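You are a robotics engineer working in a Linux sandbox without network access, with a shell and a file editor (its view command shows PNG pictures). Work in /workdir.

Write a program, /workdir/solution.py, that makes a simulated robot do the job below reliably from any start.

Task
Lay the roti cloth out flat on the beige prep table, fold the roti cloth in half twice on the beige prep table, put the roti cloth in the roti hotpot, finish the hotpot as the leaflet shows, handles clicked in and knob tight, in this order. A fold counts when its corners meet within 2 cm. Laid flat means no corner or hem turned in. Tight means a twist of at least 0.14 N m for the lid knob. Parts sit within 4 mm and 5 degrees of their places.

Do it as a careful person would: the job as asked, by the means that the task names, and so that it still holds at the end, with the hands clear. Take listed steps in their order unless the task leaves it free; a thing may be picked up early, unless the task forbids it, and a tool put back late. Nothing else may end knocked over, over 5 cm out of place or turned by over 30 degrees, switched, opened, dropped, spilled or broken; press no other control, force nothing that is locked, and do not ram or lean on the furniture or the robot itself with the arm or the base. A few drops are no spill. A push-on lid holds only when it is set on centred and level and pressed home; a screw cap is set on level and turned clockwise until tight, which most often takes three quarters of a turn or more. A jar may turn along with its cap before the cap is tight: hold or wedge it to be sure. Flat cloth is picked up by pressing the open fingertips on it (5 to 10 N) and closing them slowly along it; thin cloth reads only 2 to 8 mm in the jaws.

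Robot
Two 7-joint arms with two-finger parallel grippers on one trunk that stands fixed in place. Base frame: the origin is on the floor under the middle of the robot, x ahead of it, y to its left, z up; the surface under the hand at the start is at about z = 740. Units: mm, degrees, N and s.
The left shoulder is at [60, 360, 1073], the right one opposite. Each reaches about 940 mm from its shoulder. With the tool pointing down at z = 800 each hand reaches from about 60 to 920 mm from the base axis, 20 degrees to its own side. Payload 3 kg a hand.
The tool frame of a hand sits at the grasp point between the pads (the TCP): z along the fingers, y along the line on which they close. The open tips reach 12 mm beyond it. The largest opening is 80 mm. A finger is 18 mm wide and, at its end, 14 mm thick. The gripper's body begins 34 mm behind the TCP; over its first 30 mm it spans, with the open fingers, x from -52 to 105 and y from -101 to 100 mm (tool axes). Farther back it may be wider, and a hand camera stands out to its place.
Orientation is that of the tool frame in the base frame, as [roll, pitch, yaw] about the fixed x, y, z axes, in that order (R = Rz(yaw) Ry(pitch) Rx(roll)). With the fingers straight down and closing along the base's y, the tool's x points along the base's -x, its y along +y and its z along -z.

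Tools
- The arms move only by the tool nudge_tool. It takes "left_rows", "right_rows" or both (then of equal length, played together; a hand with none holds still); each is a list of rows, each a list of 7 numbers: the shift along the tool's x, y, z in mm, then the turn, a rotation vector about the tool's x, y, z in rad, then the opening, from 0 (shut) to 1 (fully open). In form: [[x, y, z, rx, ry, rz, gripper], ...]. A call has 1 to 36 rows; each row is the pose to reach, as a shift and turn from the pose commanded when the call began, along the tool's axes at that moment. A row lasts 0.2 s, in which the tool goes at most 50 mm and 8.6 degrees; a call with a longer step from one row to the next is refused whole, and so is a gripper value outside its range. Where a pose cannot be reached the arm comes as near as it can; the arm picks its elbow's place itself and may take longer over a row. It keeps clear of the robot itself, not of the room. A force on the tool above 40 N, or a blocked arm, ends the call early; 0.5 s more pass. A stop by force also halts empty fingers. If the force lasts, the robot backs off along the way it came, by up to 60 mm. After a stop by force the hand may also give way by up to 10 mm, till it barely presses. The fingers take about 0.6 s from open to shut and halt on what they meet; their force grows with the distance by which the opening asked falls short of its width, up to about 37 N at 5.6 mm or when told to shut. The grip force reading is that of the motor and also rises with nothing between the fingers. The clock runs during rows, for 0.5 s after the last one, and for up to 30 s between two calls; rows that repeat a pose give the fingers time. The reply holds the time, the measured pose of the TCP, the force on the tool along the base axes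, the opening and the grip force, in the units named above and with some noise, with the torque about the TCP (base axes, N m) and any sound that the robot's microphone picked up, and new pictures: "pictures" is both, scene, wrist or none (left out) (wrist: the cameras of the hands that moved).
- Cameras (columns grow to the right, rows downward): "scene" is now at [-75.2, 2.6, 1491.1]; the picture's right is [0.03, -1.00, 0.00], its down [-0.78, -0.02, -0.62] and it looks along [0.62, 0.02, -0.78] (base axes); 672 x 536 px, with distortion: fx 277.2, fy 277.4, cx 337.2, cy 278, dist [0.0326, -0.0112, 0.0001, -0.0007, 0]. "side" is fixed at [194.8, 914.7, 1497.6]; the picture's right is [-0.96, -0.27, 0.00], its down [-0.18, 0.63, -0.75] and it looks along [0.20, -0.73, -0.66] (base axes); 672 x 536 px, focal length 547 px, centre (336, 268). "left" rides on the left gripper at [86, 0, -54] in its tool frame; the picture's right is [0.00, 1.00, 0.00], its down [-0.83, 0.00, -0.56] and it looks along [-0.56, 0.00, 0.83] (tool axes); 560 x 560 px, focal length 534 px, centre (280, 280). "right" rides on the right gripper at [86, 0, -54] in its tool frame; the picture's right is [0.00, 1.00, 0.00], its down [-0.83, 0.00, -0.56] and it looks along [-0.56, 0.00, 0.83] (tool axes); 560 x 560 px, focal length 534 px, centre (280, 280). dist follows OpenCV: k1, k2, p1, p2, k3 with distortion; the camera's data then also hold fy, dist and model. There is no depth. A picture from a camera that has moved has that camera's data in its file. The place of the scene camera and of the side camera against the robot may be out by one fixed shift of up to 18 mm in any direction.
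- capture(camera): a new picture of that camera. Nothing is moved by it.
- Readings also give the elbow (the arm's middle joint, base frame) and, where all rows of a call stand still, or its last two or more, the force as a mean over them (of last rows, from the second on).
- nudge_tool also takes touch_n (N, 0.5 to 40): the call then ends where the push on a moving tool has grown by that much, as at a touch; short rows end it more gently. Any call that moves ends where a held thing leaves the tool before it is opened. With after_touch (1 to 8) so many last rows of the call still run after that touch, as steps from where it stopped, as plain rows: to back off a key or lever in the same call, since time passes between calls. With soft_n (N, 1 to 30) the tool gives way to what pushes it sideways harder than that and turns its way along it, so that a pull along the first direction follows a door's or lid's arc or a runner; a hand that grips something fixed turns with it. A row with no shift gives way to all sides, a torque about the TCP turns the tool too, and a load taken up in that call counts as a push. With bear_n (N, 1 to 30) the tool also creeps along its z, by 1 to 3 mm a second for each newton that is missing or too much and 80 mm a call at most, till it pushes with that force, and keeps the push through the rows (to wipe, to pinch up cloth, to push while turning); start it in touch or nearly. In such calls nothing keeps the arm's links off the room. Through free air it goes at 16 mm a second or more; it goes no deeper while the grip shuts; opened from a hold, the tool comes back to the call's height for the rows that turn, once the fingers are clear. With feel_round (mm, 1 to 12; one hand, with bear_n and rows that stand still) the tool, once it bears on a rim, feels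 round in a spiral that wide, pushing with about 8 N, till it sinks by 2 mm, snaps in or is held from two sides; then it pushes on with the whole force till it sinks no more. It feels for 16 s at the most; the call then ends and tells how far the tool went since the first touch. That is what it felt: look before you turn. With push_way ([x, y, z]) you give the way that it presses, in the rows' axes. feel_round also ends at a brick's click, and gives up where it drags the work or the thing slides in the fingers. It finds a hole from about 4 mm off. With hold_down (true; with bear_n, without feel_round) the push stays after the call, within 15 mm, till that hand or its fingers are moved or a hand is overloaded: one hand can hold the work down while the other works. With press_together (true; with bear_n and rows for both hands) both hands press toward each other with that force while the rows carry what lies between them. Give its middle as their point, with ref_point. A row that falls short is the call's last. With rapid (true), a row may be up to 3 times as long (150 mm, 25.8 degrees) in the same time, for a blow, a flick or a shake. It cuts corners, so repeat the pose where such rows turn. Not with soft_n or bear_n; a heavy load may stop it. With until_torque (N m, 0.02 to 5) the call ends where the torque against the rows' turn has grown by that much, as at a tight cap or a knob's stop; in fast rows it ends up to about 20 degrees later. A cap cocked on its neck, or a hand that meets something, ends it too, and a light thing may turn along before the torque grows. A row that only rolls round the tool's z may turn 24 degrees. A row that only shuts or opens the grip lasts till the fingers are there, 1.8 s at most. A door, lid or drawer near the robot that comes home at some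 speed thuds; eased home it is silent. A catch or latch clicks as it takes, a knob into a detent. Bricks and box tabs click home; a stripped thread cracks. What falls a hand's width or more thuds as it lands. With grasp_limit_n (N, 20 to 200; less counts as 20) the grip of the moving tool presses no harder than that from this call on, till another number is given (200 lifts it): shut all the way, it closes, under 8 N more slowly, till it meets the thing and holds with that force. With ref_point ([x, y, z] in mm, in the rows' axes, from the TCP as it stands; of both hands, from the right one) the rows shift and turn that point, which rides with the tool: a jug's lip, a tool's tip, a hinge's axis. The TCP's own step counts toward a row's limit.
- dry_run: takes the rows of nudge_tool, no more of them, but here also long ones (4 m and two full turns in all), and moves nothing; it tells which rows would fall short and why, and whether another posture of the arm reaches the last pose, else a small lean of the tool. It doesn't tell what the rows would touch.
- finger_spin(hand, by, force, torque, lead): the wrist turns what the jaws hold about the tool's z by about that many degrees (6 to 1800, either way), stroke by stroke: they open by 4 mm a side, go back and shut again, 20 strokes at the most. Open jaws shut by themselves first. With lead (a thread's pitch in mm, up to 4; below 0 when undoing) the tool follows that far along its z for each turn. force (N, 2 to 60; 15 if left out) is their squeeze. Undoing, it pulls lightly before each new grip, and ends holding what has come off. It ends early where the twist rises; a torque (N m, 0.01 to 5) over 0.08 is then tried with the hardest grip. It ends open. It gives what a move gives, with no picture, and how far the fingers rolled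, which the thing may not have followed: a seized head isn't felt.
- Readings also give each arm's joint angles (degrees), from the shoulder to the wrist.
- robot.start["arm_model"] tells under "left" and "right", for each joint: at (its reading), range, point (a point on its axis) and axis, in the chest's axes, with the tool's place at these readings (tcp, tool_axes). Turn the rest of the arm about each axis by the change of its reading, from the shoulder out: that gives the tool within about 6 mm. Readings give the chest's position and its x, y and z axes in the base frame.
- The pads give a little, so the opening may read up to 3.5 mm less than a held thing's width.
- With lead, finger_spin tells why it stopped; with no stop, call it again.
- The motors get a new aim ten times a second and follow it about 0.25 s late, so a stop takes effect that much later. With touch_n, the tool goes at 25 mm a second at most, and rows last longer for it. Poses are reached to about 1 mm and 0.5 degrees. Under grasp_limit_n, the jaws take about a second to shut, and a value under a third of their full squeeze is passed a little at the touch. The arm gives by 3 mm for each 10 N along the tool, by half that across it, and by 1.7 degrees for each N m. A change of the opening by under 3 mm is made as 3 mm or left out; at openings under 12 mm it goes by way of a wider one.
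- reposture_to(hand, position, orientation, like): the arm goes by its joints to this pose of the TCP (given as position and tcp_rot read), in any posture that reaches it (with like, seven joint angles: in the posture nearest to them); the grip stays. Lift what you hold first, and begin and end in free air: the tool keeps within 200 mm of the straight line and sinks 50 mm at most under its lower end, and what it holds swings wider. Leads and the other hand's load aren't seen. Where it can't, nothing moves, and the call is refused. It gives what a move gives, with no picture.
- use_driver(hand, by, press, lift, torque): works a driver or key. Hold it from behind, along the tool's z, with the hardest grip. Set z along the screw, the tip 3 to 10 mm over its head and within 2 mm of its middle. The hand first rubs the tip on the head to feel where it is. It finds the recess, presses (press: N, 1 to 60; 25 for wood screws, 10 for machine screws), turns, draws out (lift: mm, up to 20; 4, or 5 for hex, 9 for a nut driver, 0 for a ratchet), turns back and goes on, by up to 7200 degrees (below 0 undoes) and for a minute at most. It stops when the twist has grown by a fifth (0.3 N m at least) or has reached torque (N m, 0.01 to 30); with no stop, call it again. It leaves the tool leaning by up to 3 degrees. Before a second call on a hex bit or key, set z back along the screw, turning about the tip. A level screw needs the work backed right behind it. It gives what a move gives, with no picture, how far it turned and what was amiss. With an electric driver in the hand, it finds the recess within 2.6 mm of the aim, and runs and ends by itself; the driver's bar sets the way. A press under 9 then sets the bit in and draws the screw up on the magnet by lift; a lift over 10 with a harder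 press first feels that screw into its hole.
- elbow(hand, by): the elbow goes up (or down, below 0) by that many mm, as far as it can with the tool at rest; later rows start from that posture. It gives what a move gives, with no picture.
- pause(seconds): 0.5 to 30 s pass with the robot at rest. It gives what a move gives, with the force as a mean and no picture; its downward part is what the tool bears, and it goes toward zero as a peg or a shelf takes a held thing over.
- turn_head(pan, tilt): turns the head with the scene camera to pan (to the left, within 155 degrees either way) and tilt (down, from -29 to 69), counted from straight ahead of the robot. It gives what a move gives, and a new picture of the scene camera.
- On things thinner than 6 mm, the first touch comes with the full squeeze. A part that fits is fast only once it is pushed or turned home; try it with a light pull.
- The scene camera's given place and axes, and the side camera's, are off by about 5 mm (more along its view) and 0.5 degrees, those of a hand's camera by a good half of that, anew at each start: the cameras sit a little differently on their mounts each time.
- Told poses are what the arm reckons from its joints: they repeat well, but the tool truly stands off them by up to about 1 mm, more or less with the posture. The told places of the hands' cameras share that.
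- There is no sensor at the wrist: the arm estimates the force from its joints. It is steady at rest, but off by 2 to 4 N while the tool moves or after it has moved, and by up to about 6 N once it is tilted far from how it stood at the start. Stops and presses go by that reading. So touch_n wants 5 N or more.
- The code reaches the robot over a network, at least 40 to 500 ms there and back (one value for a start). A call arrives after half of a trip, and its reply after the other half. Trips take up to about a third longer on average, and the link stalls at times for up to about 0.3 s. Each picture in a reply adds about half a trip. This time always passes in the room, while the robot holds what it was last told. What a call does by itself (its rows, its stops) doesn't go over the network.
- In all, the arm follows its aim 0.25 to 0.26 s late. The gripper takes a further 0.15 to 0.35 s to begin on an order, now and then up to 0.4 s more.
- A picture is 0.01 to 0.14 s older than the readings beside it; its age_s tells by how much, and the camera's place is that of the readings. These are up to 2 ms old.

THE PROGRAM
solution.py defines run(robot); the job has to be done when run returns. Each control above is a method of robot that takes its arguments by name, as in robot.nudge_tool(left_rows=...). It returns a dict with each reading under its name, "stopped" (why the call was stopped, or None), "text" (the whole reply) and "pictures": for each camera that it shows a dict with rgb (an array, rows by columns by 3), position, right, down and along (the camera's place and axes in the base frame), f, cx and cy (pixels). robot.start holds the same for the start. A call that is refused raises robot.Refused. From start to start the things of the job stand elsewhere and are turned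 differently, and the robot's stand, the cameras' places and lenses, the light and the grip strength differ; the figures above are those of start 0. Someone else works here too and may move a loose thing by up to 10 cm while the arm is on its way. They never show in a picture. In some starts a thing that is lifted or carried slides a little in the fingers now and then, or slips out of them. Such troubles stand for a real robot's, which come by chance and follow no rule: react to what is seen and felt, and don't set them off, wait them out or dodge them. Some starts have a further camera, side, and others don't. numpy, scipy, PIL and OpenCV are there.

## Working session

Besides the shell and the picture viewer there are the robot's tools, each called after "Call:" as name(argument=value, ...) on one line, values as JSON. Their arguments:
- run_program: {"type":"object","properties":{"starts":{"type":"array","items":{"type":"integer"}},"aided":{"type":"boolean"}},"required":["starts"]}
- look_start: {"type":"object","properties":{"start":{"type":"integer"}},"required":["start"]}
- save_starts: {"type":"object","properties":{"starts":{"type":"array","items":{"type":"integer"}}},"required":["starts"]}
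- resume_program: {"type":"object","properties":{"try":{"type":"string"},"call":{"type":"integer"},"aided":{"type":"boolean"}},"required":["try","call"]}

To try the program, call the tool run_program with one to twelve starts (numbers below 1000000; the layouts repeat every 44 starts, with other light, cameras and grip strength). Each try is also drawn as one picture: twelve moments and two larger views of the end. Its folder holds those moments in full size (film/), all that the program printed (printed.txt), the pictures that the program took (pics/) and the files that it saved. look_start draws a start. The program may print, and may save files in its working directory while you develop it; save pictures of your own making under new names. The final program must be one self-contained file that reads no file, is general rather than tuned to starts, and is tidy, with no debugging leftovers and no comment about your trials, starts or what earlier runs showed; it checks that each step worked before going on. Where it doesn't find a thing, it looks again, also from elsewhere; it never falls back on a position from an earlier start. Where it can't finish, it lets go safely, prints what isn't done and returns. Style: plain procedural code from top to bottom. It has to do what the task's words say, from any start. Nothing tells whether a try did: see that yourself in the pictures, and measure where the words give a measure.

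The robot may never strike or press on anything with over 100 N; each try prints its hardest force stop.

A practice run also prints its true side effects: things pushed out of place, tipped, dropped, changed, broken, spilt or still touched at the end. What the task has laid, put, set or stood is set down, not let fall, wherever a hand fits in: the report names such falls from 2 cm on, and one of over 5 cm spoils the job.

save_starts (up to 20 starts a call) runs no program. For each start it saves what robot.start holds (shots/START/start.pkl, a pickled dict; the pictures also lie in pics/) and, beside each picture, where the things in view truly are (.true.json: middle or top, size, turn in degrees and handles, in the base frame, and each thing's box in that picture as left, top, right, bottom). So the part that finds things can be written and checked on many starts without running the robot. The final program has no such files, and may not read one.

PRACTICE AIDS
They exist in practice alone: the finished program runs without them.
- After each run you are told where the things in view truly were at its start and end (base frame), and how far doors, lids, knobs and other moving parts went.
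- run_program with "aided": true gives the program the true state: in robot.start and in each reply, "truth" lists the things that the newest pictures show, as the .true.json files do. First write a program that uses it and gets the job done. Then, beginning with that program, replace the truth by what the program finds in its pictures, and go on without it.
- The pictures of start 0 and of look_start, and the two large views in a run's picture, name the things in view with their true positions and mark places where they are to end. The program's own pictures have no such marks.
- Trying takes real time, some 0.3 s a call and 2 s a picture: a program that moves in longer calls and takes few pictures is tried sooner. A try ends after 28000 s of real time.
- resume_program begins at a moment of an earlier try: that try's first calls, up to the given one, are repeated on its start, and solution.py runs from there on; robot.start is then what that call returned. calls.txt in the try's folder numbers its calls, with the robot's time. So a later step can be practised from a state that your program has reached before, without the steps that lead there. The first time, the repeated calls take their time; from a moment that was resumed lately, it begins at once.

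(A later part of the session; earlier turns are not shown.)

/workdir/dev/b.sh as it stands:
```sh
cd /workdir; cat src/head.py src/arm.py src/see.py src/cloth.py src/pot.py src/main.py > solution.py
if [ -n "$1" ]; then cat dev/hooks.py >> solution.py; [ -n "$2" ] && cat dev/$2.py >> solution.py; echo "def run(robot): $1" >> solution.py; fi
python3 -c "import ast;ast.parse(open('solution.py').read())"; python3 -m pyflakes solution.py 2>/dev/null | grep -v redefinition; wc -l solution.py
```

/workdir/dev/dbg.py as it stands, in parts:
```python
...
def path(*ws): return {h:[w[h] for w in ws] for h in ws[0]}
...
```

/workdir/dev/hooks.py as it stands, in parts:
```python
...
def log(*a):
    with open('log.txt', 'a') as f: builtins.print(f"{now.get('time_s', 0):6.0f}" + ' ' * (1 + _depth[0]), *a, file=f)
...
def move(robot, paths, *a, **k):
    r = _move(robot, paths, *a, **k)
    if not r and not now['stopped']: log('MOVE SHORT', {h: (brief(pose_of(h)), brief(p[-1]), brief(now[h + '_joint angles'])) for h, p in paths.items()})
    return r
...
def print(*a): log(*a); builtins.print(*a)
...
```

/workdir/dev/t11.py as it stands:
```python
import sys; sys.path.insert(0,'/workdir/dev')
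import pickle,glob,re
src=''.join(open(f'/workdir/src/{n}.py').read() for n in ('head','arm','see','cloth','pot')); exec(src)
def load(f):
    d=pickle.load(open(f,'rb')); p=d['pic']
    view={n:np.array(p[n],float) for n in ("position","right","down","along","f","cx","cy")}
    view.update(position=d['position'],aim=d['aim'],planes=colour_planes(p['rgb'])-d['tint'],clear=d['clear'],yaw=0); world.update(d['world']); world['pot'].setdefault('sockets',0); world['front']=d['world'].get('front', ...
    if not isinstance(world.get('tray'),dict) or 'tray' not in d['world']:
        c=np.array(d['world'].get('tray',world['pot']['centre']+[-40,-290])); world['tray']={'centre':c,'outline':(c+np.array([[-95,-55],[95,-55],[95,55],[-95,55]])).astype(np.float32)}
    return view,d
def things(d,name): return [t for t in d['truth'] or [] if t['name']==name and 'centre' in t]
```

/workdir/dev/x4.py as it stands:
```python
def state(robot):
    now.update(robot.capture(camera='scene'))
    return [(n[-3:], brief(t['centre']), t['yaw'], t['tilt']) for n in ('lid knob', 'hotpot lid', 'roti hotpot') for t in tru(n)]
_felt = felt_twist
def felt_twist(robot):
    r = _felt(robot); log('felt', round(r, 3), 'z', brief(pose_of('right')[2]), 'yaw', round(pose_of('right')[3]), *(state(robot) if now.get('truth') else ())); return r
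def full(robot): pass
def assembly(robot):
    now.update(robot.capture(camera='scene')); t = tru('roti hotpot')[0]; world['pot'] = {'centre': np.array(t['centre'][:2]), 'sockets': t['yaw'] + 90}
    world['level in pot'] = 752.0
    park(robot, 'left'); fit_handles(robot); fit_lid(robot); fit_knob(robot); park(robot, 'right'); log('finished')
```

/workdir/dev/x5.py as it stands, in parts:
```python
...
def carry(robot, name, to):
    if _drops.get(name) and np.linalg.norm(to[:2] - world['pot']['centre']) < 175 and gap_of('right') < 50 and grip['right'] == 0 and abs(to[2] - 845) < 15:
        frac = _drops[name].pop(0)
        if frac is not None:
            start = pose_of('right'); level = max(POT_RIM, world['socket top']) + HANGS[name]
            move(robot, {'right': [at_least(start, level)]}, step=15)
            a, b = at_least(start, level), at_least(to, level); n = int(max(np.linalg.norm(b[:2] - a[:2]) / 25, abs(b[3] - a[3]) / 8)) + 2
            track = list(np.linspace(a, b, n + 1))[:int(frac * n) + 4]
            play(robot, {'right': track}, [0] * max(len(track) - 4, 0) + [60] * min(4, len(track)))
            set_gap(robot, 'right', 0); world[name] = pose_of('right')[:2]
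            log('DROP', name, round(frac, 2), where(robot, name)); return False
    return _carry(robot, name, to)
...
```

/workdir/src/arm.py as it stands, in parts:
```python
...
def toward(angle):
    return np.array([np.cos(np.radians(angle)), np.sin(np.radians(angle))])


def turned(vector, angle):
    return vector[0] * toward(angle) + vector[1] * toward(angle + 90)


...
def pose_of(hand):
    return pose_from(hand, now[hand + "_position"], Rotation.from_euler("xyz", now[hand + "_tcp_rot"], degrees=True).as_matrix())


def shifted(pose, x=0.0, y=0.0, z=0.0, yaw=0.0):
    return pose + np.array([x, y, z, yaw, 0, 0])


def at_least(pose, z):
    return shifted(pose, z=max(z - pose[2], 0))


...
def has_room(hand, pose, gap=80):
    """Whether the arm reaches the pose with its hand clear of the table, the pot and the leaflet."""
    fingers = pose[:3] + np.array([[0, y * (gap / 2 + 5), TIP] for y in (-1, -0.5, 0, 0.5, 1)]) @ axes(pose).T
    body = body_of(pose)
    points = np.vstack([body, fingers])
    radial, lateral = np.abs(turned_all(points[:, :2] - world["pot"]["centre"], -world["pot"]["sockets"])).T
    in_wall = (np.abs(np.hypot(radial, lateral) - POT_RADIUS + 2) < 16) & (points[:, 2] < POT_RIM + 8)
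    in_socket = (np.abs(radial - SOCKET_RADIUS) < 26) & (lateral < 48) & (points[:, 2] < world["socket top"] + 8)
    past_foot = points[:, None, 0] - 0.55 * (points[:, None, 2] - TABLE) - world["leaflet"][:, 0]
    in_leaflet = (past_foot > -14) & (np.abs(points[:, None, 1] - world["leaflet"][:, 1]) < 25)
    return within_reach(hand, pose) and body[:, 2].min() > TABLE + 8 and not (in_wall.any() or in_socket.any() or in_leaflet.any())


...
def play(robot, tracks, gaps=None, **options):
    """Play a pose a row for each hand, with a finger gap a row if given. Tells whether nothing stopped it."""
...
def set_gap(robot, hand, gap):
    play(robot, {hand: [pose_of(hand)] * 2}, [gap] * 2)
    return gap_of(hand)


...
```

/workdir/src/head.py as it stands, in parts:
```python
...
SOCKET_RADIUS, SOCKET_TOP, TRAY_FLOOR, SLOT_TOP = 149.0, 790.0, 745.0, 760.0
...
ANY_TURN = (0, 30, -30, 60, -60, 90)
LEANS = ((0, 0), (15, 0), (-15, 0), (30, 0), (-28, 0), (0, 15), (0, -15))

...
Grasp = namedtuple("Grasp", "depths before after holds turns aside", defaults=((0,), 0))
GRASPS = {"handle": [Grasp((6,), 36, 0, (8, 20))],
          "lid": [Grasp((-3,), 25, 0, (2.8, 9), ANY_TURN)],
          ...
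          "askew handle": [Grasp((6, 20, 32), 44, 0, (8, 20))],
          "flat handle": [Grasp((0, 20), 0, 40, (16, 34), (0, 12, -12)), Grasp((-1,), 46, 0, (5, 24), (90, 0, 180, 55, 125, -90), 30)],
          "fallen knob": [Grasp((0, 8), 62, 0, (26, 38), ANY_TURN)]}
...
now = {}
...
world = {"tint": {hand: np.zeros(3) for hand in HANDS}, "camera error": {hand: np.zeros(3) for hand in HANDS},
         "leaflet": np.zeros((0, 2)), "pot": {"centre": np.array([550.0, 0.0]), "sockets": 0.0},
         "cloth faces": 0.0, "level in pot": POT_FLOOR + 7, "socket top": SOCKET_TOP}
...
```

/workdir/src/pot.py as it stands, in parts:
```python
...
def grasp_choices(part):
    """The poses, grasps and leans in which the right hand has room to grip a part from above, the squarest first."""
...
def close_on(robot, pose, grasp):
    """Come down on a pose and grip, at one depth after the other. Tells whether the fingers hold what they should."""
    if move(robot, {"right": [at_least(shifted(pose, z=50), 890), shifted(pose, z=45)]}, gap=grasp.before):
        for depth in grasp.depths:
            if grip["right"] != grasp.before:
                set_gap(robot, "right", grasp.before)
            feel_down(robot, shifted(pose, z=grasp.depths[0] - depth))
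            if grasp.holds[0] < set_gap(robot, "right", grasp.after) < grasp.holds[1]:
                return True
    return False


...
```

```bash
cd /workdir && cat > dev/d.sh <<'E'
for r in "$@"; do echo == $r; sed -n '/fit_handles/,$p' /workdir/runs/$r/log.txt | grep -A1 'DROP\|close_on\|feel_down\|lay_clear\|GiveUp\|finished\|!!\|SHORT\|Error\|fit_\|kind:[fa]' | grep -v '^--\|torque grew\|snap (\|thud (\|hotpot\|felt\|press_d\|take \|File' | sed 's/ gaps [0-9.]*/ g/; s/centre://; s/kind://; s/(.err., /e/; s/; the commanded.*one//; s/(call \([0-9]*\))/c\1/; s/\.[0-9]\([],} ]\)/\1/g' | awk '/feel_down/{printf "%s", " fd"; sub(/.*feel_down/,""); printf "%s",$1; next} /->/{sub(/.*->/," >"); printf "%s",$0; next} {sub(/^ +/,""); gsub(/  +/," "); printf "\n%s",substr($0,1,120)}' | cut -c1-230; echo; done
E
sh dev/d.sh 093_start49 093_start53 | head -70
```

```text
== 093_start49

61 fit_handles c27
64 #12 handle tray {[456,-347]} e'[-1,2]', -97.0)
85 close_on [445,-349,801,83,0,0] [[6],36,0,[8,20],[0],0] c43 fd[445,-349,801,83,0,0] > 801 g 36.2
97 DROP handle 0.09 [('[474,-347,769]', 85), ('[510,-356,778]', 0)]
108 close_on [509,-356,801,82,0,0] [[6],36,0,[8,20],[0],0] c57 fd[509,-356,801,82,0,0] > 801 g 36.0 fd[387,93,827,33,0,0] > 838 g 11.4 > 835 g 11.4
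141 #23 handle {flat handle [474,-347] top:772 heading:352} e'[1,-0]', -97.0)
141 close_on [474,-347,772,-8,0,0] [[0,20],0,40,[16,34],[0,12,-12],0] c71 fd[474,-347,772,-8,0,0] > 771 g 0.0
158 lay_clear handle {flat handle [474,-347] top:772 heading:352} [0,0] c74
158 carry handle [390,248,790,166,0,0] c74 fd[390,248,745,166,0,0] > 751 g 27.8
180 #24 handle {flat handle [388,246] top:752 heading:168} e'[-5,-1]', 78.0)
180 close_on [376,248,756,168,45,0] [[0],80,0,[63,69],[0],12] c83 fd[376,248,756,168,45,0] > 756 g 80.0 fd[555,-163,818,123,-45,0] > 831 g 67.2 > 828 g 67.2
210 fit_lid c93
214 #25 lid {lid [457,-642] top:775 heading:0} e'[-1,1]', -175.0)
224 close_on [457,-642,779,-0,-0,0] [[-3],25,0,[2,9],[0,30,-30,60,-60,90],0] c101 fd[457,-642,779,-0,-0,0] > 779 g 25.1
233 !! stopped in row 4 (right hand): the held thing left the tool c105
234 Traceback (most recent call last):
for step in (fit_handles, fit_lid, fit_knob): step(robot)
~~~~^^^^^^^
fit_part(robot, "lid", lid_goal, seat_lid)
~~~~~~~~^^^^^^^^^^^^^^^^^^^^^^^^^^^^^^^^^^
if carry(robot, name, pose) and seat(robot, pose):

== 093_start53

55 fit_handles c26
61 #13 handle tray {[458,-291]} e'[2,-6]', -86.0)
84 close_on [507,-281,801,94,0,0] [[6],36,0,[8,20],[0],0] c44 fd[507,-281,801,94,0,0] > 801 g 36.0 fd[310,82,827,54,0,0] > 837 g 11.6 > 836 g 11.6
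118 close_on [443,-286,801,94,0,0] [[6],36,0,[8,20],[0],0] c60 fd[443,-286,801,94,0,0] > 800 g 35.7
132 DROP handle 0.34 [('[546,-183,747]', 91), ('[311,84,813]', 0)]
147 #25 handle {flat handle [546,-180] top:752 heading:72} e'[0,2]', -18.0)
147 close_on [546,-180,752,84,-15,0] [[0,20],0,40,[16,34],[0,12,-12],0] c74 fd[546,-180,752,84,-15,0] > 753 g 0.0
164 lay_clear handle {flat handle [546,-180] top:752 heading:72} [-15,0] c77
164 carry handle [390,261,790,178,-15,0] c77 fd[390,261,745,178,-15,0] > 753 g 27.9
186 #26 handle {flat handle [388,261] top:752 heading:168} e'[-4,-0]', 79.0)
186 close_on [376,263,756,168,45,0] [[0],80,0,[63,69],[0],12] c86
192 MOVE SHORT {'right': ('[374,254,923,183,42,0]', '[376,263,801,168,45,0]', '[71,30,-2,104,-60,43,-69]')} > False g 79.6
196 #27 handle {flat handle [388,261] top:752 heading:168} e'[-4,-0]', 79.0)
196 close_on [376,264,756,168,45,0] [[0],80,0,[63,69],[0],12] c90
202 MOVE SHORT {'right': ('[374,254,924,183,42,0]', '[376,264,801,168,45,0]', '[74,30,-6,104,-58,42,-70]')} > False g 79.6
206 #28 handle {flat handle [389,261] top:752 heading:168} e'[-3,-0]', 79.0)
206 close_on [377,263,756,168,45,0] [[0],80,0,[63,69],[0],12] c94
213 MOVE SHORT {'right': ('[375,255,924,183,42,0]', '[377,263,801,168,45,0]', '[77,30,-9,104,-55,41,-71]')} > False g 79.6
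217 #29 handle {flat handle [389,261] top:752 heading:168} e'[-3,-0]', 79.0)
217 close_on [377,264,756,168,45,0] [[0],80,0,[63,69],[0],12] c98
223 MOVE SHORT {'right': ('[374,255,924,184,42,0]', '[377,264,801,168,45,0]', '[81,30,-14,104,-53,40,-73]')} > False g 79.6
227 #30 handle {flat handle [389,261] top:752 heading:168} e'[-4,-0]', 79.0)
227 close_on [377,263,756,168,45,0] [[0],80,0,[63,69],[0],12] c102
234 MOVE SHORT {'right': ('[374,255,924,183,42,0]', '[377,263,801,168,45,0]', '[84,31,-18,104,-50,38,-74]')} > False g 79.6
238 #31 handle {flat handle [388,261] top:752 heading:168} e'[-4,-0]', 79.0)
238 close_on [376,264,756,168,45,0] [[0],80,0,[63,69],[0],12] c106
245 MOVE SHORT {'right': ('[374,255,926,184,42,0]', '[376,264,801,168,45,0]', '[89,31,-23,105,-47,36,-76]')} > False g 79.6
249 #32 handle {flat handle [389,261] top:752 heading:168} e'[-3,-0]', 79.0)
249 close_on [377,264,756,168,45,0] [[0],80,0,[63,69],[0],12] c110
255 MOVE SHORT {'right': ('[375,256,925,183,42,-0]', '[377,264,801,168,45,0]', '[94,33,-29,105,-44,34,-77]')} > False g 79.6
260 #33 handle {flat handle [388,262] top:752 heading:168} e'[-4,-0]', 79.0)
260 close_on [376,264,756,168,45,0] [[0],80,0,[63,69],[0],12] c114
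266 MOVE SHORT {'right': ('[375,255,925,183,42,-0]', '[376,264,801,168,45,0]', '[99,34,-35,106,-38,32,-80]')} > False g 79.6
270 #34 handle {flat handle [389,261] top:752 heading:168} e'[-3,-0]', 79.0)
270 close_on [377,263,756,168,45,0] [[0],80,0,[63,69],[0],12] c118
276 MOVE SHORT {'right': ('[374,256,926,183,42,-0]', '[377,263,801,168,45,0]', '[104,36,-41,107,-33,30,-83]')} > False g 79.6
280 #35 handle {flat handle [389,261] top:752 heading:168} e'[-3,-0]', 79.0)
280 close_on [377,263,756,168,45,0] [[0],80,0,[63,69],[0],12] c122
286 MOVE SHORT {'right': ('[374,255,925,183,42,-0]', '[377,263,801,168,45,0]', '[107,38,-44,107,-27,29,-87]')} > False g 79.6
291 #36 handle {flat handle [389,261] top:752 heading:168} e'[-4,-0]', 79.0)
291 close_on [377,263,756,168,45,0] [[0],80,0,[63,69],[0],12] c126
297 MOVE SHORT {'right': ('[375,255,924,183,42,-0]', '[377,263,801,168,45,0]', '[111,41,-49,107,-21,28,-91]')} > False g 79.6
298 GiveUp the handle can't be gripped
298 END cpu 58 {left:[-1,0,4] right:[-6,-1,-0]}
```

```bash
cd /workdir && sh dev/d.sh 093_start45 | cut -c1-200; sh dev/d.sh 093_start46 | head -30;  sh dev/d.sh 093_start51 | head -24
```

```text
== 093_start45

56 fit_handles c24
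61 #11 handle tray {[504,-397]} e'[-2,-0]', -90.0)
84 close_on [556,-396,801,90,0,0] [[6],36,0,[8,20],[0],0] c40 fd[556,-396,801,90,0,0] > 799 g 36.0
98 DROP handle 0.25 [('[494,-397,778]', 0), ('[480,-305,747]', 91)]
109 close_on [492,-396,801,90,0,0] [[6],36,0,[8,20],[0],0] c54 fd[492,-396,801,90,0,0] > 801 g 36.0 fd[421,-142,827,88,0,0] > 837 g 11.6 > 836 g 11.6
146 #23 handle {flat handle [477,-301] top:752 heading:104} e'[-2,3]', -166.0)
146 close_on [477,-301,752,-88,30,0] [[0,20],0,40,[16,34],[0,12,-12],0] c70 fd[477,-301,752,-88,30,0]
157 !! stopped in row 7 (right hand): the force on the tool passed its limit at 40 N (the readings are from after the st > 755 g 0.0
165 lay_clear handle {flat handle [477,-301] top:752 heading:104} [30,0] c73
165 carry handle [401,14,790,-39,30,0] c73 fd[401,14,745,-39,30,0] > 755 g 29.4
190 #24 handle {flat handle [400,14] top:752 heading:148} e'[-4,1]', -123.0)
190 close_on [390,21,756,148,45,0] [[0],80,0,[63,69],[0],12] c82 fd[390,21,756,148,45,0] > 756 g 79.9 fd[709,-149,818,-1,-45,0] > 829 g 67.3 > 827 g 67.3
223 MOVE SHORT {'right': ('[711,-149,884,-1,-44,-0]', '[710,-148,897,-1,-46,-0]', '[56,41,-38,121,1,-14,34]')}
223 fit_lid c92
230 #25 lid {lid [612,-686] top:773 heading:0} e'[-0,-1]', 37.0)
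242 close_on [610,-685,777,-0,-0,0] [[-3],25,0,[2,9],[0,30,-30,60,-60,90],0] c101 fd[610,-685,777,-0,-0,0] > 778 g 24.8
262 DROP lid 0.65 [('[617,-412,773]', 7)]
276 close_on [619,-413,793,0,8,0] [[-3],25,0,[2,9],[0,30,-30,60,-60,90],0] c117 fd[619,-413,793,0,8,0] > 794 g 25.1 fd[570,-146,832,67,0,0] > 842 g 5.3
311 fit_knob c131
313 #35 lid {lid [569,-147] top:838 heading:0} e'[-1,-0]', 156.0)
317 close_on [444,-397,768,0,0,0] [[5],54,0,[27,38],[0,30,-30,60,-60,90],0] c135 fd[444,-397,768,0,0,0] > 768 g 53.8
334 DROP knob 0.45 [('[496,-301,754]', 0)]
340 #37 lid {lid [569,-147] top:838 heading:0} e'[-1,-0]', 156.0)
345 close_on [495,-300,763,60,-15,0] [[5],54,0,[27,38],[0,30,-30,60,-60,90],0] c149 fd[495,-300,763,60,-15,0] > 764 g 54.1
363 close_on [442,-302,763,60,0,0] [[5],54,0,[27,38],[0,30,-30,60,-60,90],0] c157 fd[442,-302,763,60,0,0] > 763 g 54.5
378 DROP knob 0.15 [('[453,-289,754]', 0)]
384 #42 lid {lid [569,-147] top:838 heading:0} e'[-1,-0]', 156.0)
389 close_on [451,-288,763,30,-15,0] [[5],54,0,[27,38],[0,30,-30,60,-60,90],0] c171 fd[451,-288,763,30,-15,0] > 763 g 53.5
399 lay_clear knob {[451,-288] top:769 knob heading:0} [-15,0] c174
399 carry knob [612,-686,790,164,-15,0] c174 fd[612,-686,745,164,-15,0] > 763 g 34.6
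419 close_on [611,-684,763,0,0,0] [[5],54,0,[27,38],[0,30,-30,60,-60,90],0] c183 fd[611,-684,763,0,0,0] > 763 g 53.8 fd[569,-147,848,67,0,0] > 856 g 34.3
553 finished
553 END cpu 26 {left:[0,0,3] right:[-1,0,-1]}

== 093_start46

63 fit_handles c26
68 #12 handle tray {[443,-403]} e'[-1,-3]', -90.0)
93 close_on [432,-400,801,90,0,0] [[6],36,0,[8,20],[0],0] c42 fd[432,-400,801,90,0,0] > 801 g 35.9
103 !! stopped in row 17 (right hand): the held thing left the tool c47 > False g 0.0
122 close_on [452,-52,808,206,0,15] [[6],36,0,[8,20],[0],0] c55 fd[452,-52,808,206,0,15] > 829 g 36.0
135 close_on [452,-51,808,206,0,15] [[6],36,0,[8,20],[0],0] c61 fd[452,-51,808,206,0,15] > 829 g 36.0
148 close_on [452,-51,808,26,0,-15] [[6],36,0,[8,20],[0],0] c67 fd[452,-51,808,26,0,-15] > 829 g 36.0
166 close_on [453,-51,808,26,0,-15] [[6],36,0,[8,20],[0],0] c73 fd[453,-51,808,26,0,-15] > 829 g 36.0
185 close_on [453,-51,808,206,0,15] [[6],36,0,[8,20],[0],0] c79 fd[453,-51,808,206,0,15] > 830 g 35.9
198 close_on [453,-51,808,206,0,15] [[6],36,0,[8,20],[0],0] c85 fd[453,-51,808,206,0,15] > 829 g 36.0
212 close_on [453,-50,808,26,0,-15] [[6],36,0,[8,20],[0],0] c91 fd[453,-50,808,26,0,-15] > 829 g 36.0
230 close_on [453,-50,808,26,0,-15] [[6],36,0,[8,20],[0],0] c97 fd[453,-50,808,26,0,-15] > 829 g 36.0
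248 close_on [453,-50,808,206,0,15] [[6],36,0,[8,20],[0],0] c103 fd[453,-50,808,206,0,15] > 829 g 35.9
262 close_on [453,-50,808,206,0,15] [[6],36,0,[8,20],[0],0] c109 fd[453,-50,808,206,0,15] > 829 g 35.9
275 close_on [453,-50,808,26,0,-15] [[6],36,0,[8,20],[0],0] c115 fd[453,-50,808,26,0,-15] > 829 g 36.0
293 close_on [453,-51,808,26,0,-15] [[6],36,0,[8,20],[0],0] c121 fd[453,-51,808,26,0,-15] > 829 g 36.0
306 GiveUp the handle can't be gripped
306 END cpu 11 {left:[2,-2,5] right:[-2,0,-1]}

== 093_start51

58 fit_handles c23
62 #10 handle tray {[528,-279]} e'[-0,-0]', -89.0)
84 close_on [580,-278,801,90,0,0] [[6],36,0,[8,20],[0],0] c39 fd[580,-278,801,90,0,0] > 800 g 35.6 fd[561,133,827,174,0,0] > 836 g 11.4 > 834 g 11.4
108 MOVE SHORT {'right': ('[561,134,890,174,0,0]', '[562,136,905,174,0,-0]', '[27,41,21,88,-17,54,-120]')}
116 close_on [516,-278,801,90,0,0] [[6],36,0,[8,20],[0],0] c55 fd[516,-278,801,90,0,0] > 800 g 35.8
131 DROP handle 0.75 [('[468,-187,747]', 91), ('[563,136,813]', 0)]
148 #22 handle {flat handle [468,-183] top:752 heading:68} e'[0,3]', -22.0)
154 #23 handle {flat handle [467,-183] top:752 heading:68} e'[-0,3]', -22.0)
161 #24 handle {flat handle [468,-183] top:752 heading:68} e'[0,3]', -22.0)
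167 #25 handle {flat handle [468,-183] top:752 heading:68} e'[0,3]', -22.0)
174 #26 handle {flat handle [468,-184] top:752 heading:68} e'[0,3]', -22.0)
180 #27 handle {flat handle [468,-184] top:752 heading:68} e'[0,2]', -22.0)
187 #28 handle {flat handle [469,-184] top:752 heading:68} e'[1,2]', -22.0)
193 #29 handle {flat handle [468,-183] top:752 heading:68} e'[0,3]', -22.0)
200 #30 handle {flat handle [468,-184] top:752 heading:68} e'[0,3]', -22.0)
207 #31 handle {flat handle [468,-184] top:752 heading:68} e'[0,2]', -22.0)
213 #32 handle {flat handle [468,-183] top:752 heading:68} e'[-0,3]', -22.0)
220 #33 handle {flat handle [468,-184] top:752 heading:68} e'[0,3]', -22.0)
226 GiveUp the handle can't be gripped
226 END cpu 57 {left:[-0,1,8] right:[0,0,5]}
```

```bash
cd /workdir && python3 - <<'E'
import sys; sys.path.insert(0,'/workdir/dev'); from ed import *
sub('head','''GRASPS = {"handle": [Grasp((6,), 36, 0, (8, 20))],''','''GRASPS = {"handle": [Grasp((6,), 36, 0, (8, 20)), Grasp((6,), 80, 0, (63, 69), (90,))],''')
sub('head','(90, 0, 180, 55, 125, -90), 30)]','(90, 0, 180, *range(-150, 180, 30)), 30)]')
sub('pot','''    if move(robot, {"right": [at_least(shifted(pose, z=50), 890), shifted(pose, z=45)]}, gap=grasp.before):
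''','''    move(robot, {"right": [at_least(shifted(pose, z=50), 890)]}, gap=grasp.before)
    if not now["stopped"] and move(robot, {"right": [shifted(pose, z=45)]}):
''')
E
cat > dev/t39.py <<'E'
exec(open('/workdir/dev/t11.py').read())
rng=np.random.default_rng(0)
world['pot']={'centre':np.array([540.,-40.]),'sockets':80}; world['socket top']=844
for kind,h in (('flat handle',12),('fallen knob',29),('knob',29),('handle',62)):
    out=[]
    for r in (0,30,55,75,90,165,180,195,210,230):
        if kind.endswith('knob') and r<100: continue
        ok=0;N=16
        for i in range(N):
            world['pot']['sockets']=rng.uniform(0,180)
            while 1:
                p=world['pot']['centre']+r*toward(rng.uniform(-130,-50) if r>100 else rng.uniform(0,360))
                a,b=np.abs(turned(p-world['pot']['centre'],-world['pot']['sockets']))
                if r<100 or a>185 or b>55: break
            part={'kind':kind,'centre':p,'top':(759 if r<100 else 740)+h,'heading':rng.uniform(0,360) if kind!='knob' else 0}
            ok+=bool(grasp_choices(part))
        out.append(f'{r}:{ok/N:.1f}')
    print(kind,*out)
E
time python3 dev/t39.py; python3 - <<'E'
exec(open('/workdir/dev/t11.py').read())
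f=sorted(glob.glob('/workdir/runs/093_start46/*.pkl'))[-1]
v,d=load(f); cv2.imwrite('/workdir/dev/v.png',d['pic']['rgb'][...,::-1])
E
```

```text
flat handle 0:1.0 30:1.0 55:1.0 75:0.9 90:0.6 165:0.7 180:0.7 195:0.6 210:0.8 230:1.0
fallen knob 165:0.7 180:0.8 195:0.8 210:1.0 230:1.0
knob 165:1.0 180:0.8 195:0.8 210:1.0 230:1.0
handle 0:1.0 30:1.0 55:1.0 75:1.0 90:1.0 165:0.9 180:0.9 195:0.9 210:0.9 230:1.0
real	0m40.624s
user	0m40.217s
sys	0m0.188s
```

View /workdir/dev/v.png

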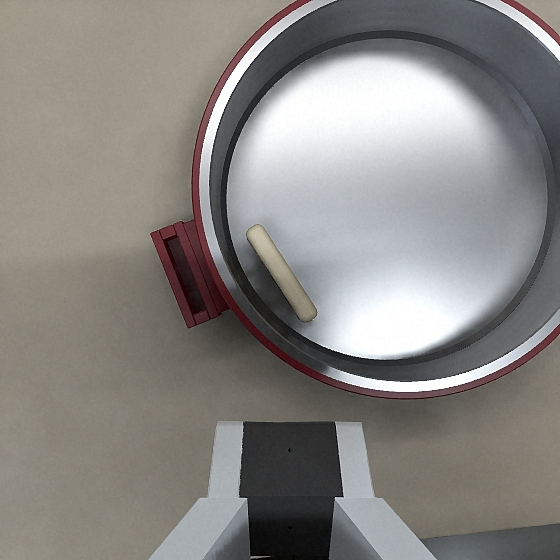

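```bash
cd /workdir && python3 - <<'E'
import sys; sys.path.insert(0,'/workdir/dev'); from ed import *
sub('head','(-28, 0), (0, 15), (0, -15))','(-28, 0), (45, 0), (0, 15), (0, -15))')
sub('arm','(np.abs(radial - SOCKET_RADIUS) < 26) & (lateral < 48)','(np.abs(radial - SOCKET_RADIUS) < 21) & (lateral < 46)')
sub('/workdir/dev/x5.py',"            play(robot, {'right': track}","            a = pose_of('right'); track = list(np.linspace(a, b, n + 3))[1:int(frac * n) + 5]\n            play(robot, {'right': track}")
sub('/workdir/dev/x5.py',"            move(robot, {'right': [at_least(start, level)]}, step=15)\n","            if not move(robot, {'right': [at_least(start, level)]}, step=15): log('real slip'); set_gap(robot, 'right', 0); return False\n")
E
cat dev/x4.py dev/x5.py > dev/x6.py; sed -i 's/(0,30,55,75,90,165/(75,90,165/' dev/t39.py; python3 dev/t39.py; sh dev/b.sh "dev(robot, drops)" x6
```

```text
flat handle 75:0.9 90:0.6 165:0.6 180:0.9 195:0.9 210:1.0 230:1.0
fallen knob 165:0.9 180:0.9 195:0.9 210:1.0 230:1.0
knob 165:0.6 180:0.9 195:1.0 210:1.0 230:1.0
handle 75:1.0 90:1.0 165:0.8 180:0.9 195:0.9 210:1.0 230:1.0
1511 solution.py
```

Call:
run_program(starts=[49,53,46,51,47,48], aided=true)

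```text
start 49: the program ran to its end; ended at 597 s after 288 calls; force stops 1, the hardest at 40 N; side effects: none; picture: runs/094_start49/film.png
truly, at the start (base frame, mm): roti cloth middle [552.0, 181.0, 753.0], its own corners [[446.0, 172.0, 741.0], [514.0, 250.0, 741.0], [675.0, 265.0, 741.0], [617.0, 69.0, 741.0]], 39% lying open; beige prep table top [645.0, -130.0, 740.0], turned -90.0 degrees; roti hotpot top [472.0, -30.0, 752.0], turned -146.0 degrees; roti hotpot middle [472.0, -30.0, 775.0], turned -146.0 degrees; hotpot lid middle [459.0, -643.0, 758.0], turned -175.0 degrees; lid knob middle [399.0, -344.0, 758.0], turned -97.0 degrees; hotpot handle middle [446.0, -349.0, 778.0], turned -97.0 degrees; hotpot handle middle [510.0, -356.0, 778.0], turned -97.0 degrees; handle tray middle [458.0, -350.0, 750.0], turned -97.0 degrees; hotpot leaflet middle [804.0, 44.0, 873.0], turned -90.0 degrees
truly, at the end (base frame, mm): roti cloth middle [471.0, 428.0, 747.0], its own corners [[398.0, 340.0, 741.0], [382.0, 463.0, 741.0], [558.0, 593.0, 741.0], [598.0, 324.0, 742.0]], 64% lying open; beige prep table top [645.0, -130.0, 740.0], turned -90.0 degrees; roti hotpot top [470.0, -33.0, 752.0], turned -147.0 degrees; roti hotpot middle [470.0, -33.0, 775.0], turned -147.0 degrees; hotpot lid middle [472.0, -33.0, 821.0], turned -32.0 degrees; lid knob middle [472.0, -33.0, 845.0], turned 141.0 degrees; hotpot handle middle [551.0, -158.0, 813.0], turned 32.0 degrees; hotpot handle middle [390.0, 93.0, 813.0], turned -147.0 degrees; handle tray middle [458.0, -350.0, 750.0], turned -97.0 degrees

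start 53: the program ran to its end; ended at 397 s after 177 calls; force stops 0; side effects: none; picture: runs/094_start53/film.png
truly, at the start (base frame, mm): roti cloth middle [487.0, 201.0, 756.0], its own corners [[405.0, 233.0, 741.0], [507.0, 265.0, 741.0], [633.0, 204.0, 741.0], [472.0, 124.0, 740.0]], 31% lying open; beige prep table top [645.0, -80.0, 740.0], turned -90.0 degrees; roti hotpot top [432.0, -3.0, 752.0], turned -126.0 degrees; roti hotpot middle [432.0, -3.0, 775.0], turned -126.0 degrees; hotpot lid middle [488.0, -641.0, 758.0], turned -47.0 degrees; lid knob middle [396.0, -289.0, 758.0], turned -86.0 degrees; hotpot handle middle [444.0, -286.0, 778.0], turned -86.0 degrees; hotpot handle middle [508.0, -281.0, 778.0], turned -86.0 degrees; handle tray middle [456.0, -285.0, 750.0], turned -86.0 degrees; hotpot leaflet middle [755.0, 54.0, 873.0], turned -90.0 degrees
truly, at the end (base frame, mm): roti cloth middle [457.0, 574.0, 749.0], its own corners [[374.0, 544.0, 741.0], [479.0, 658.0, 741.0], [607.0, 596.0, 741.0], [505.0, 450.0, 741.0]], 43% lying open; beige prep table top [645.0, -80.0, 740.0], turned -90.0 degrees; roti hotpot top [431.0, -4.0, 752.0], turned -126.0 degrees; roti hotpot middle [431.0, -4.0, 775.0], turned -126.0 degrees; hotpot lid middle [488.0, -641.0, 758.0], turned -47.0 degrees; lid knob middle [392.0, -315.0, 758.0], turned -100.0 degrees; hotpot handle middle [391.0, 262.0, 747.0], turned 77.0 degrees; hotpot handle middle [311.0, 84.0, 813.0], turned -126.0 degrees
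GiveUp the handle can't be gripped

start 46: the program ran to its end; ended at 273 s after 107 calls; force stops 0; side effects: hotpot handle1 is still touched; picture: runs/094_start46/film.png
truly, at the start (base frame, mm): roti cloth middle [456.0, 64.0, 763.0], its own corners [[363.0, 93.0, 741.0], [482.0, 95.0, 741.0], [580.0, 89.0, 741.0], [436.0, -8.0, 798.0]], 29% lying open; beige prep table top [645.0, -180.0, 740.0], turned -90.0 degrees; roti hotpot top [498.0, -133.0, 752.0], turned -164.0 degrees; roti hotpot middle [498.0, -133.0, 775.0], turned -164.0 degrees; hotpot lid middle [427.0, -714.0, 758.0], turned 55.0 degrees; lid knob middle [385.0, -400.0, 758.0], turned -90.0 degrees; hotpot handle middle [433.0, -400.0, 778.0], turned -90.0 degrees; hotpot handle middle [497.0, -400.0, 778.0], turned -90.0 degrees; handle tray middle [445.0, -400.0, 750.0], turned -90.0 degrees
truly, at the end (base frame, mm): roti cloth middle [537.0, 416.0, 749.0], its own corners [[469.0, 483.0, 741.0], [605.0, 477.0, 741.0], [627.0, 298.0, 741.0], [529.0, 310.0, 742.0]], 39% lying open; beige prep table top [645.0, -180.0, 740.0], turned -90.0 degrees; roti hotpot top [497.0, -133.0, 752.0], turned -165.0 degrees; roti hotpot middle [497.0, -133.0, 775.0], turned -165.0 degrees; hotpot lid middle [427.0, -714.0, 758.0], turned 55.0 degrees; lid knob middle [385.0, -400.0, 758.0], turned -90.0 degrees; hotpot handle middle [459.0, 11.0, 813.0], turned -165.0 degrees; hotpot handle middle [588.0, -675.0, 1027.0], turned -38.0 degrees; handle tray middle [445.0, -400.0, 750.0], turned -90.0 degrees
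GiveUp the handle is not to be seen

start 51: the program ran to its end; ended at 182 s after 105 calls; force stops 0; side effects: none; picture: runs/094_start51/film.png
truly, at the start (base frame, mm): roti cloth middle [613.0, 219.0, 751.0], its own corners [[511.0, 190.0, 741.0], [590.0, 274.0, 741.0], [706.0, 339.0, 741.0], [706.0, 157.0, 741.0]], 36% lying open; beige prep table top [745.0, -80.0, 740.0], turned -90.0 degrees; roti hotpot top [547.0, -14.0, 752.0], turned -6.0 degrees; roti hotpot middle [547.0, -14.0, 775.0], turned -6.0 degrees; hotpot lid middle [605.0, -573.0, 758.0], turned 43.0 degrees; lid knob middle [469.0, -280.0, 758.0], turned -89.0 degrees; hotpot handle middle [517.0, -279.0, 778.0], turned -89.0 degrees; hotpot handle middle [581.0, -278.0, 778.0], turned -89.0 degrees; handle tray middle [529.0, -279.0, 750.0], turned -89.0 degrees; hotpot leaflet middle [853.0, 91.0, 873.0], turned -98.0 degrees
truly, at the end (base frame, mm): roti cloth middle [560.0, 509.0, 748.0], its own corners [[470.0, 428.0, 741.0], [500.0, 559.0, 741.0], [625.0, 665.0, 741.0], [677.0, 492.0, 742.0]], 46% lying open; beige prep table top [745.0, -80.0, 740.0], turned -90.0 degrees; roti hotpot top [547.0, -13.0, 752.0], turned -6.0 degrees; roti hotpot middle [547.0, -13.0, 775.0], turned -6.0 degrees; hotpot lid middle [605.0, -573.0, 758.0], turned 43.0 degrees; lid knob middle [469.0, -280.0, 758.0], turned -89.0 degrees; hotpot handle middle [527.0, -198.0, 771.0], turned -156.0 degrees; hotpot handle middle [563.0, 135.0, 813.0], turned -6.0 degrees; handle tray middle [529.0, -279.0, 750.0], turned -89.0 degrees
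GiveUp the handle can't be gripped

start 47: the program ran to its end; ended at 656 s after 295 calls; force stops 0; side effects: none; picture: runs/094_start47/film.png
truly, at the start (base frame, mm): roti cloth middle [624.0, 141.0, 755.0], its own corners [[542.0, 174.0, 741.0], [634.0, 204.0, 741.0], [758.0, 169.0, 747.0], [700.0, 97.0, 756.0]], 26% lying open; beige prep table top [795.0, -130.0, 740.0], turned -90.0 degrees; roti hotpot top [611.0, -31.0, 752.0], turned -100.0 degrees; roti hotpot middle [611.0, -31.0, 775.0], turned -100.0 degrees; hotpot lid middle [685.0, -647.0, 758.0], turned -152.0 degrees; lid knob middle [508.0, -288.0, 758.0], turned -99.0 degrees; hotpot handle middle [556.0, -296.0, 778.0], turned -99.0 degrees; hotpot handle middle [619.0, -306.0, 778.0], turned -99.0 degrees; handle tray middle [567.0, -298.0, 750.0], turned -99.0 degrees
truly, at the end (base frame, mm): roti cloth middle [663.0, 525.0, 751.0], its own corners [[583.0, 554.0, 741.0], [672.0, 587.0, 741.0], [807.0, 520.0, 741.0], [740.0, 475.0, 757.0]], 27% lying open; beige prep table top [795.0, -130.0, 740.0], turned -90.0 degrees; roti hotpot top [613.0, -29.0, 752.0], turned -103.0 degrees; roti hotpot middle [613.0, -29.0, 775.0], turned -103.0 degrees; hotpot lid middle [614.0, -28.0, 821.0], turned -19.0 degrees; lid knob middle [614.0, -28.0, 845.0], turned 83.0 degrees; hotpot handle middle [758.0, -63.0, 813.0], turned -103.0 degrees; hotpot handle middle [468.0, 4.0, 813.0], turned -103.0 degrees; handle tray middle [566.0, -298.0, 750.0], turned -99.0 degrees

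start 48: the program ran to its end; ended at 678 s after 304 calls; force stops 0; side effects: none; picture: runs/094_start48/film.png
truly, at the start (base frame, mm): roti cloth middle [416.0, 126.0, 751.0], its own corners [[334.0, 155.0, 741.0], [404.0, 191.0, 741.0], [571.0, 117.0, 741.0], [396.0, 52.0, 741.0]], 37% lying open; beige prep table top [645.0, -180.0, 740.0], turned -90.0 degrees; roti hotpot top [454.0, -100.0, 752.0], turned 91.0 degrees; roti hotpot middle [454.0, -100.0, 775.0], turned 91.0 degrees; hotpot lid middle [473.0, -692.0, 758.0], turned 85.0 degrees; lid knob middle [384.0, -369.0, 758.0], turned -72.0 degrees; hotpot handle middle [430.0, -354.0, 778.0], turned -72.0 degrees; hotpot handle middle [491.0, -335.0, 778.0], turned -72.0 degrees; handle tray middle [442.0, -351.0, 750.0], turned -72.0 degrees; hotpot leaflet middle [803.0, -31.0, 873.0], turned -76.0 degrees
truly, at the end (base frame, mm): roti cloth middle [437.0, 422.0, 751.0], its own corners [[372.0, 346.0, 741.0], [393.0, 449.0, 742.0], [556.0, 513.0, 741.0], [500.0, 358.0, 741.0]], 42% lying open; roti hotpot top [460.0, -101.0, 752.0], turned 88.0 degrees; roti hotpot middle [460.0, -101.0, 775.0], turned 88.0 degrees; hotpot lid middle [462.0, -100.0, 821.0], turned -157.0 degrees; lid knob middle [462.0, -100.0, 845.0], turned -52.0 degrees; hotpot handle middle [609.0, -107.0, 813.0], turned -93.0 degrees; hotpot handle middle [311.0, -95.0, 813.0], turned -92.0 degrees; handle tray middle [447.0, -348.0, 750.0], turned -73.0 degrees
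```

```bash
cd /workdir && sed -i "s/| cut -c1-230/| sed 's, \\\\[\\\\[[^c]*\\\\] c, c,' | cut -c1-190/" dev/d.sh; sh dev/d.sh 094_start53 | sed -n 5,22p; sh dev/d.sh 094_start46 | tail -n +5;  sh dev/d.sh 094_start51 | tail -n +5 | head -14; sed -n '/DROP/,$p' runs/094_start51/log.txt | head -14 | cut -c1-200
```

```text
83 close_on [506,-281,801,94,0,0] c44 fd[506,-281,801,94,0,0] > 801 g 36.0 fd[310,82,827,54,0,0] > 837 g 11.6 > 836 g 11.6
119 close_on [443,-286,801,94,0,0] c61 fd[443,-286,801,94,0,0] > 801 g 35.7
134 DROP handle 0.34 [('[543,-185,747]', 91), ('[311,84,813]', 0)]
149 #25 handle {flat handle [544,-184] top:752 heading:36} e'[1,0]', -52.0)
149 close_on [520,-202,753,126,0,0] c76 fd[520,-202,753,126,0,0] > 764 g 45.6
173 #27 handle {flat handle [534,-191] top:752 heading:36} e'[2,0]', -54.0)
173 close_on [509,-209,753,126,0,0] c86 fd[509,-209,753,126,0,0] > 763 g 45.6
197 #29 handle {flat handle [523,-199] top:752 heading:36} e'[2,-0]', -54.0)
197 close_on [499,-216,753,126,0,0] c96 fd[499,-216,753,126,0,0] > 763 g 46.2
222 #31 handle {flat handle [511,-205] top:752 heading:36} e'[1,0]', -54.0)
222 close_on [487,-223,753,126,0,0] c106 fd[487,-223,753,126,0,0] > 763 g 45.9
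245 #33 handle {flat handle [501,-212] top:752 heading:36} e'[2,0]', -54.0)
245 close_on [477,-229,753,126,0,0] c116 fd[477,-229,753,126,0,0] > 764 g 45.9
268 #35 handle {flat handle [490,-218] top:752 heading:36} e'[1,1]', -54.0)
268 close_on [460,-222,753,96,0,0] c126 fd[460,-222,753,96,0,0] > 752 g 45.6
282 lay_clear handle {flat handle [490,-218] top:752 heading:36} [0,0] c130
282 carry handle [390,262,790,227,0,0] c130 fd[390,262,745,227,0,0] > 752 g 18.4
306 #37 handle {flat handle [379,285] top:752 heading:136} e'[-2,0]', 46.0)
95 close_on [432,-400,801,90,0,0] c42 fd[432,-400,801,90,0,0] > 800 g 35.9 fd[458,9,827,15,0,0] > 837 g 11.4 > 835 g 11.4
135 close_on [495,-400,801,90,0,0] c59 fd[495,-400,801,90,0,0] > 800 g 36.5
150 DROP handle 0.11 [('[459,11,813]', 0), ('[503,-377,792]', 0)]
163 #24 handle {[503,-376] top:807 askew handle heading:76} e'[0,0]', -103.0)
163 close_on [503,-376,801,76,0,0] c74 fd[503,-376,801,76,0,0] > 801 g 43.7 fd[503,-376,787,76,0,0] > 788 g 44.5
182 lay_clear handle {[503,-376] top:807 askew handle heading:76} [0,0] c81
182 carry handle [390,87,790,158,0,30] c81
185 !! stopped in row 6 (right hand): the held thing left the tool c83 > False g 0.0
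272 GiveUp the handle is not to be seen
272 END cpu 57 {left:[2,-2,4] right:[-2,0,-1]}

85 close_on [580,-278,801,90,0,0] c39 fd[580,-278,801,90,0,0] > 801 g 35.6 fd[561,133,827,174,0,0] > 837 g 11.4 > 835 g 11.4
110 MOVE SHORT {'right': ('[561,134,892,174,0,0]', '[562,135,905,174,0,-0]', '[27,40,21,88,-17,53,-120]')}
118 close_on [516,-279,801,90,0,0] c56 fd[516,-279,801,90,0,0] > 801 g 35.8
134 DROP handle 0.75 [('[527,-198,771]', 0), ('[563,135,813]', 0)]
182 GiveUp the handle can't be gripped
182 END cpu 12 {left:[-0,1,8] right:[0,0,5]}

   134   DROP handle 0.75 [('[527,-198,771]', 0), ('[563,135,813]', 0)]
   142   #20 hotpot {centre:[546.5,-12.5] sockets:83.8 radius:127.4} ('err', '[-0.5,0.5]', -6.0)
   142   take handle (call 67)
   147    #22 handle {centre:[526.6,-197.3] top:802 kind:handle heading:23.5} ('err', '[-0.4,0.7]', -156.0)
   150    #23 handle {centre:[526.5,-197.5] top:802 kind:handle heading:23.7} ('err', '[-0.5,0.5]', -156.0)
   153    #24 handle {centre:[526.7,-197.6] top:802 kind:handle heading:23.7} ('err', '[-0.3,0.4]', -156.0)
   156    #25 handle {centre:[526.6,-197.5] top:802 kind:handle heading:23.9} ('err', '[-0.4,0.5]', -156.0)
   159    #26 handle {centre:[527,-197.4] top:802 kind:handle heading:23.7} ('err', '[0,0.6]', -156.0)
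   162    #27 handle {centre:[526.6,-197.4] top:802 kind:handle heading:23.9} ('err', '[-0.4,0.6]', -156.0)
   165    #28 handle {centre:[526.6,-197.4] top:802 kind:handle heading:23.6} ('err', '[-0.4,0.6]', -156.0)
   168    #29 handle {centre:[526.7,-197.7] top:802 kind:handle heading:23.7} ('err', '[-0.3,0.3]', -156.0)
   171    #30 handle {centre:[526.6,-197.5] top:802 kind:handle heading:23.5} ('err', '[-0.4,0.5]', -156.0)
   174    #31 handle {centre:[526.3,-197.7] top:802 kind:handle heading:23.8} ('err', '[-0.7,0.3]', -156.0)
   177    #32 handle {centre:[526.7,-197.4] top:802 kind:handle heading:24} ('err', '[-0.3,0.6]', -156.0)
```

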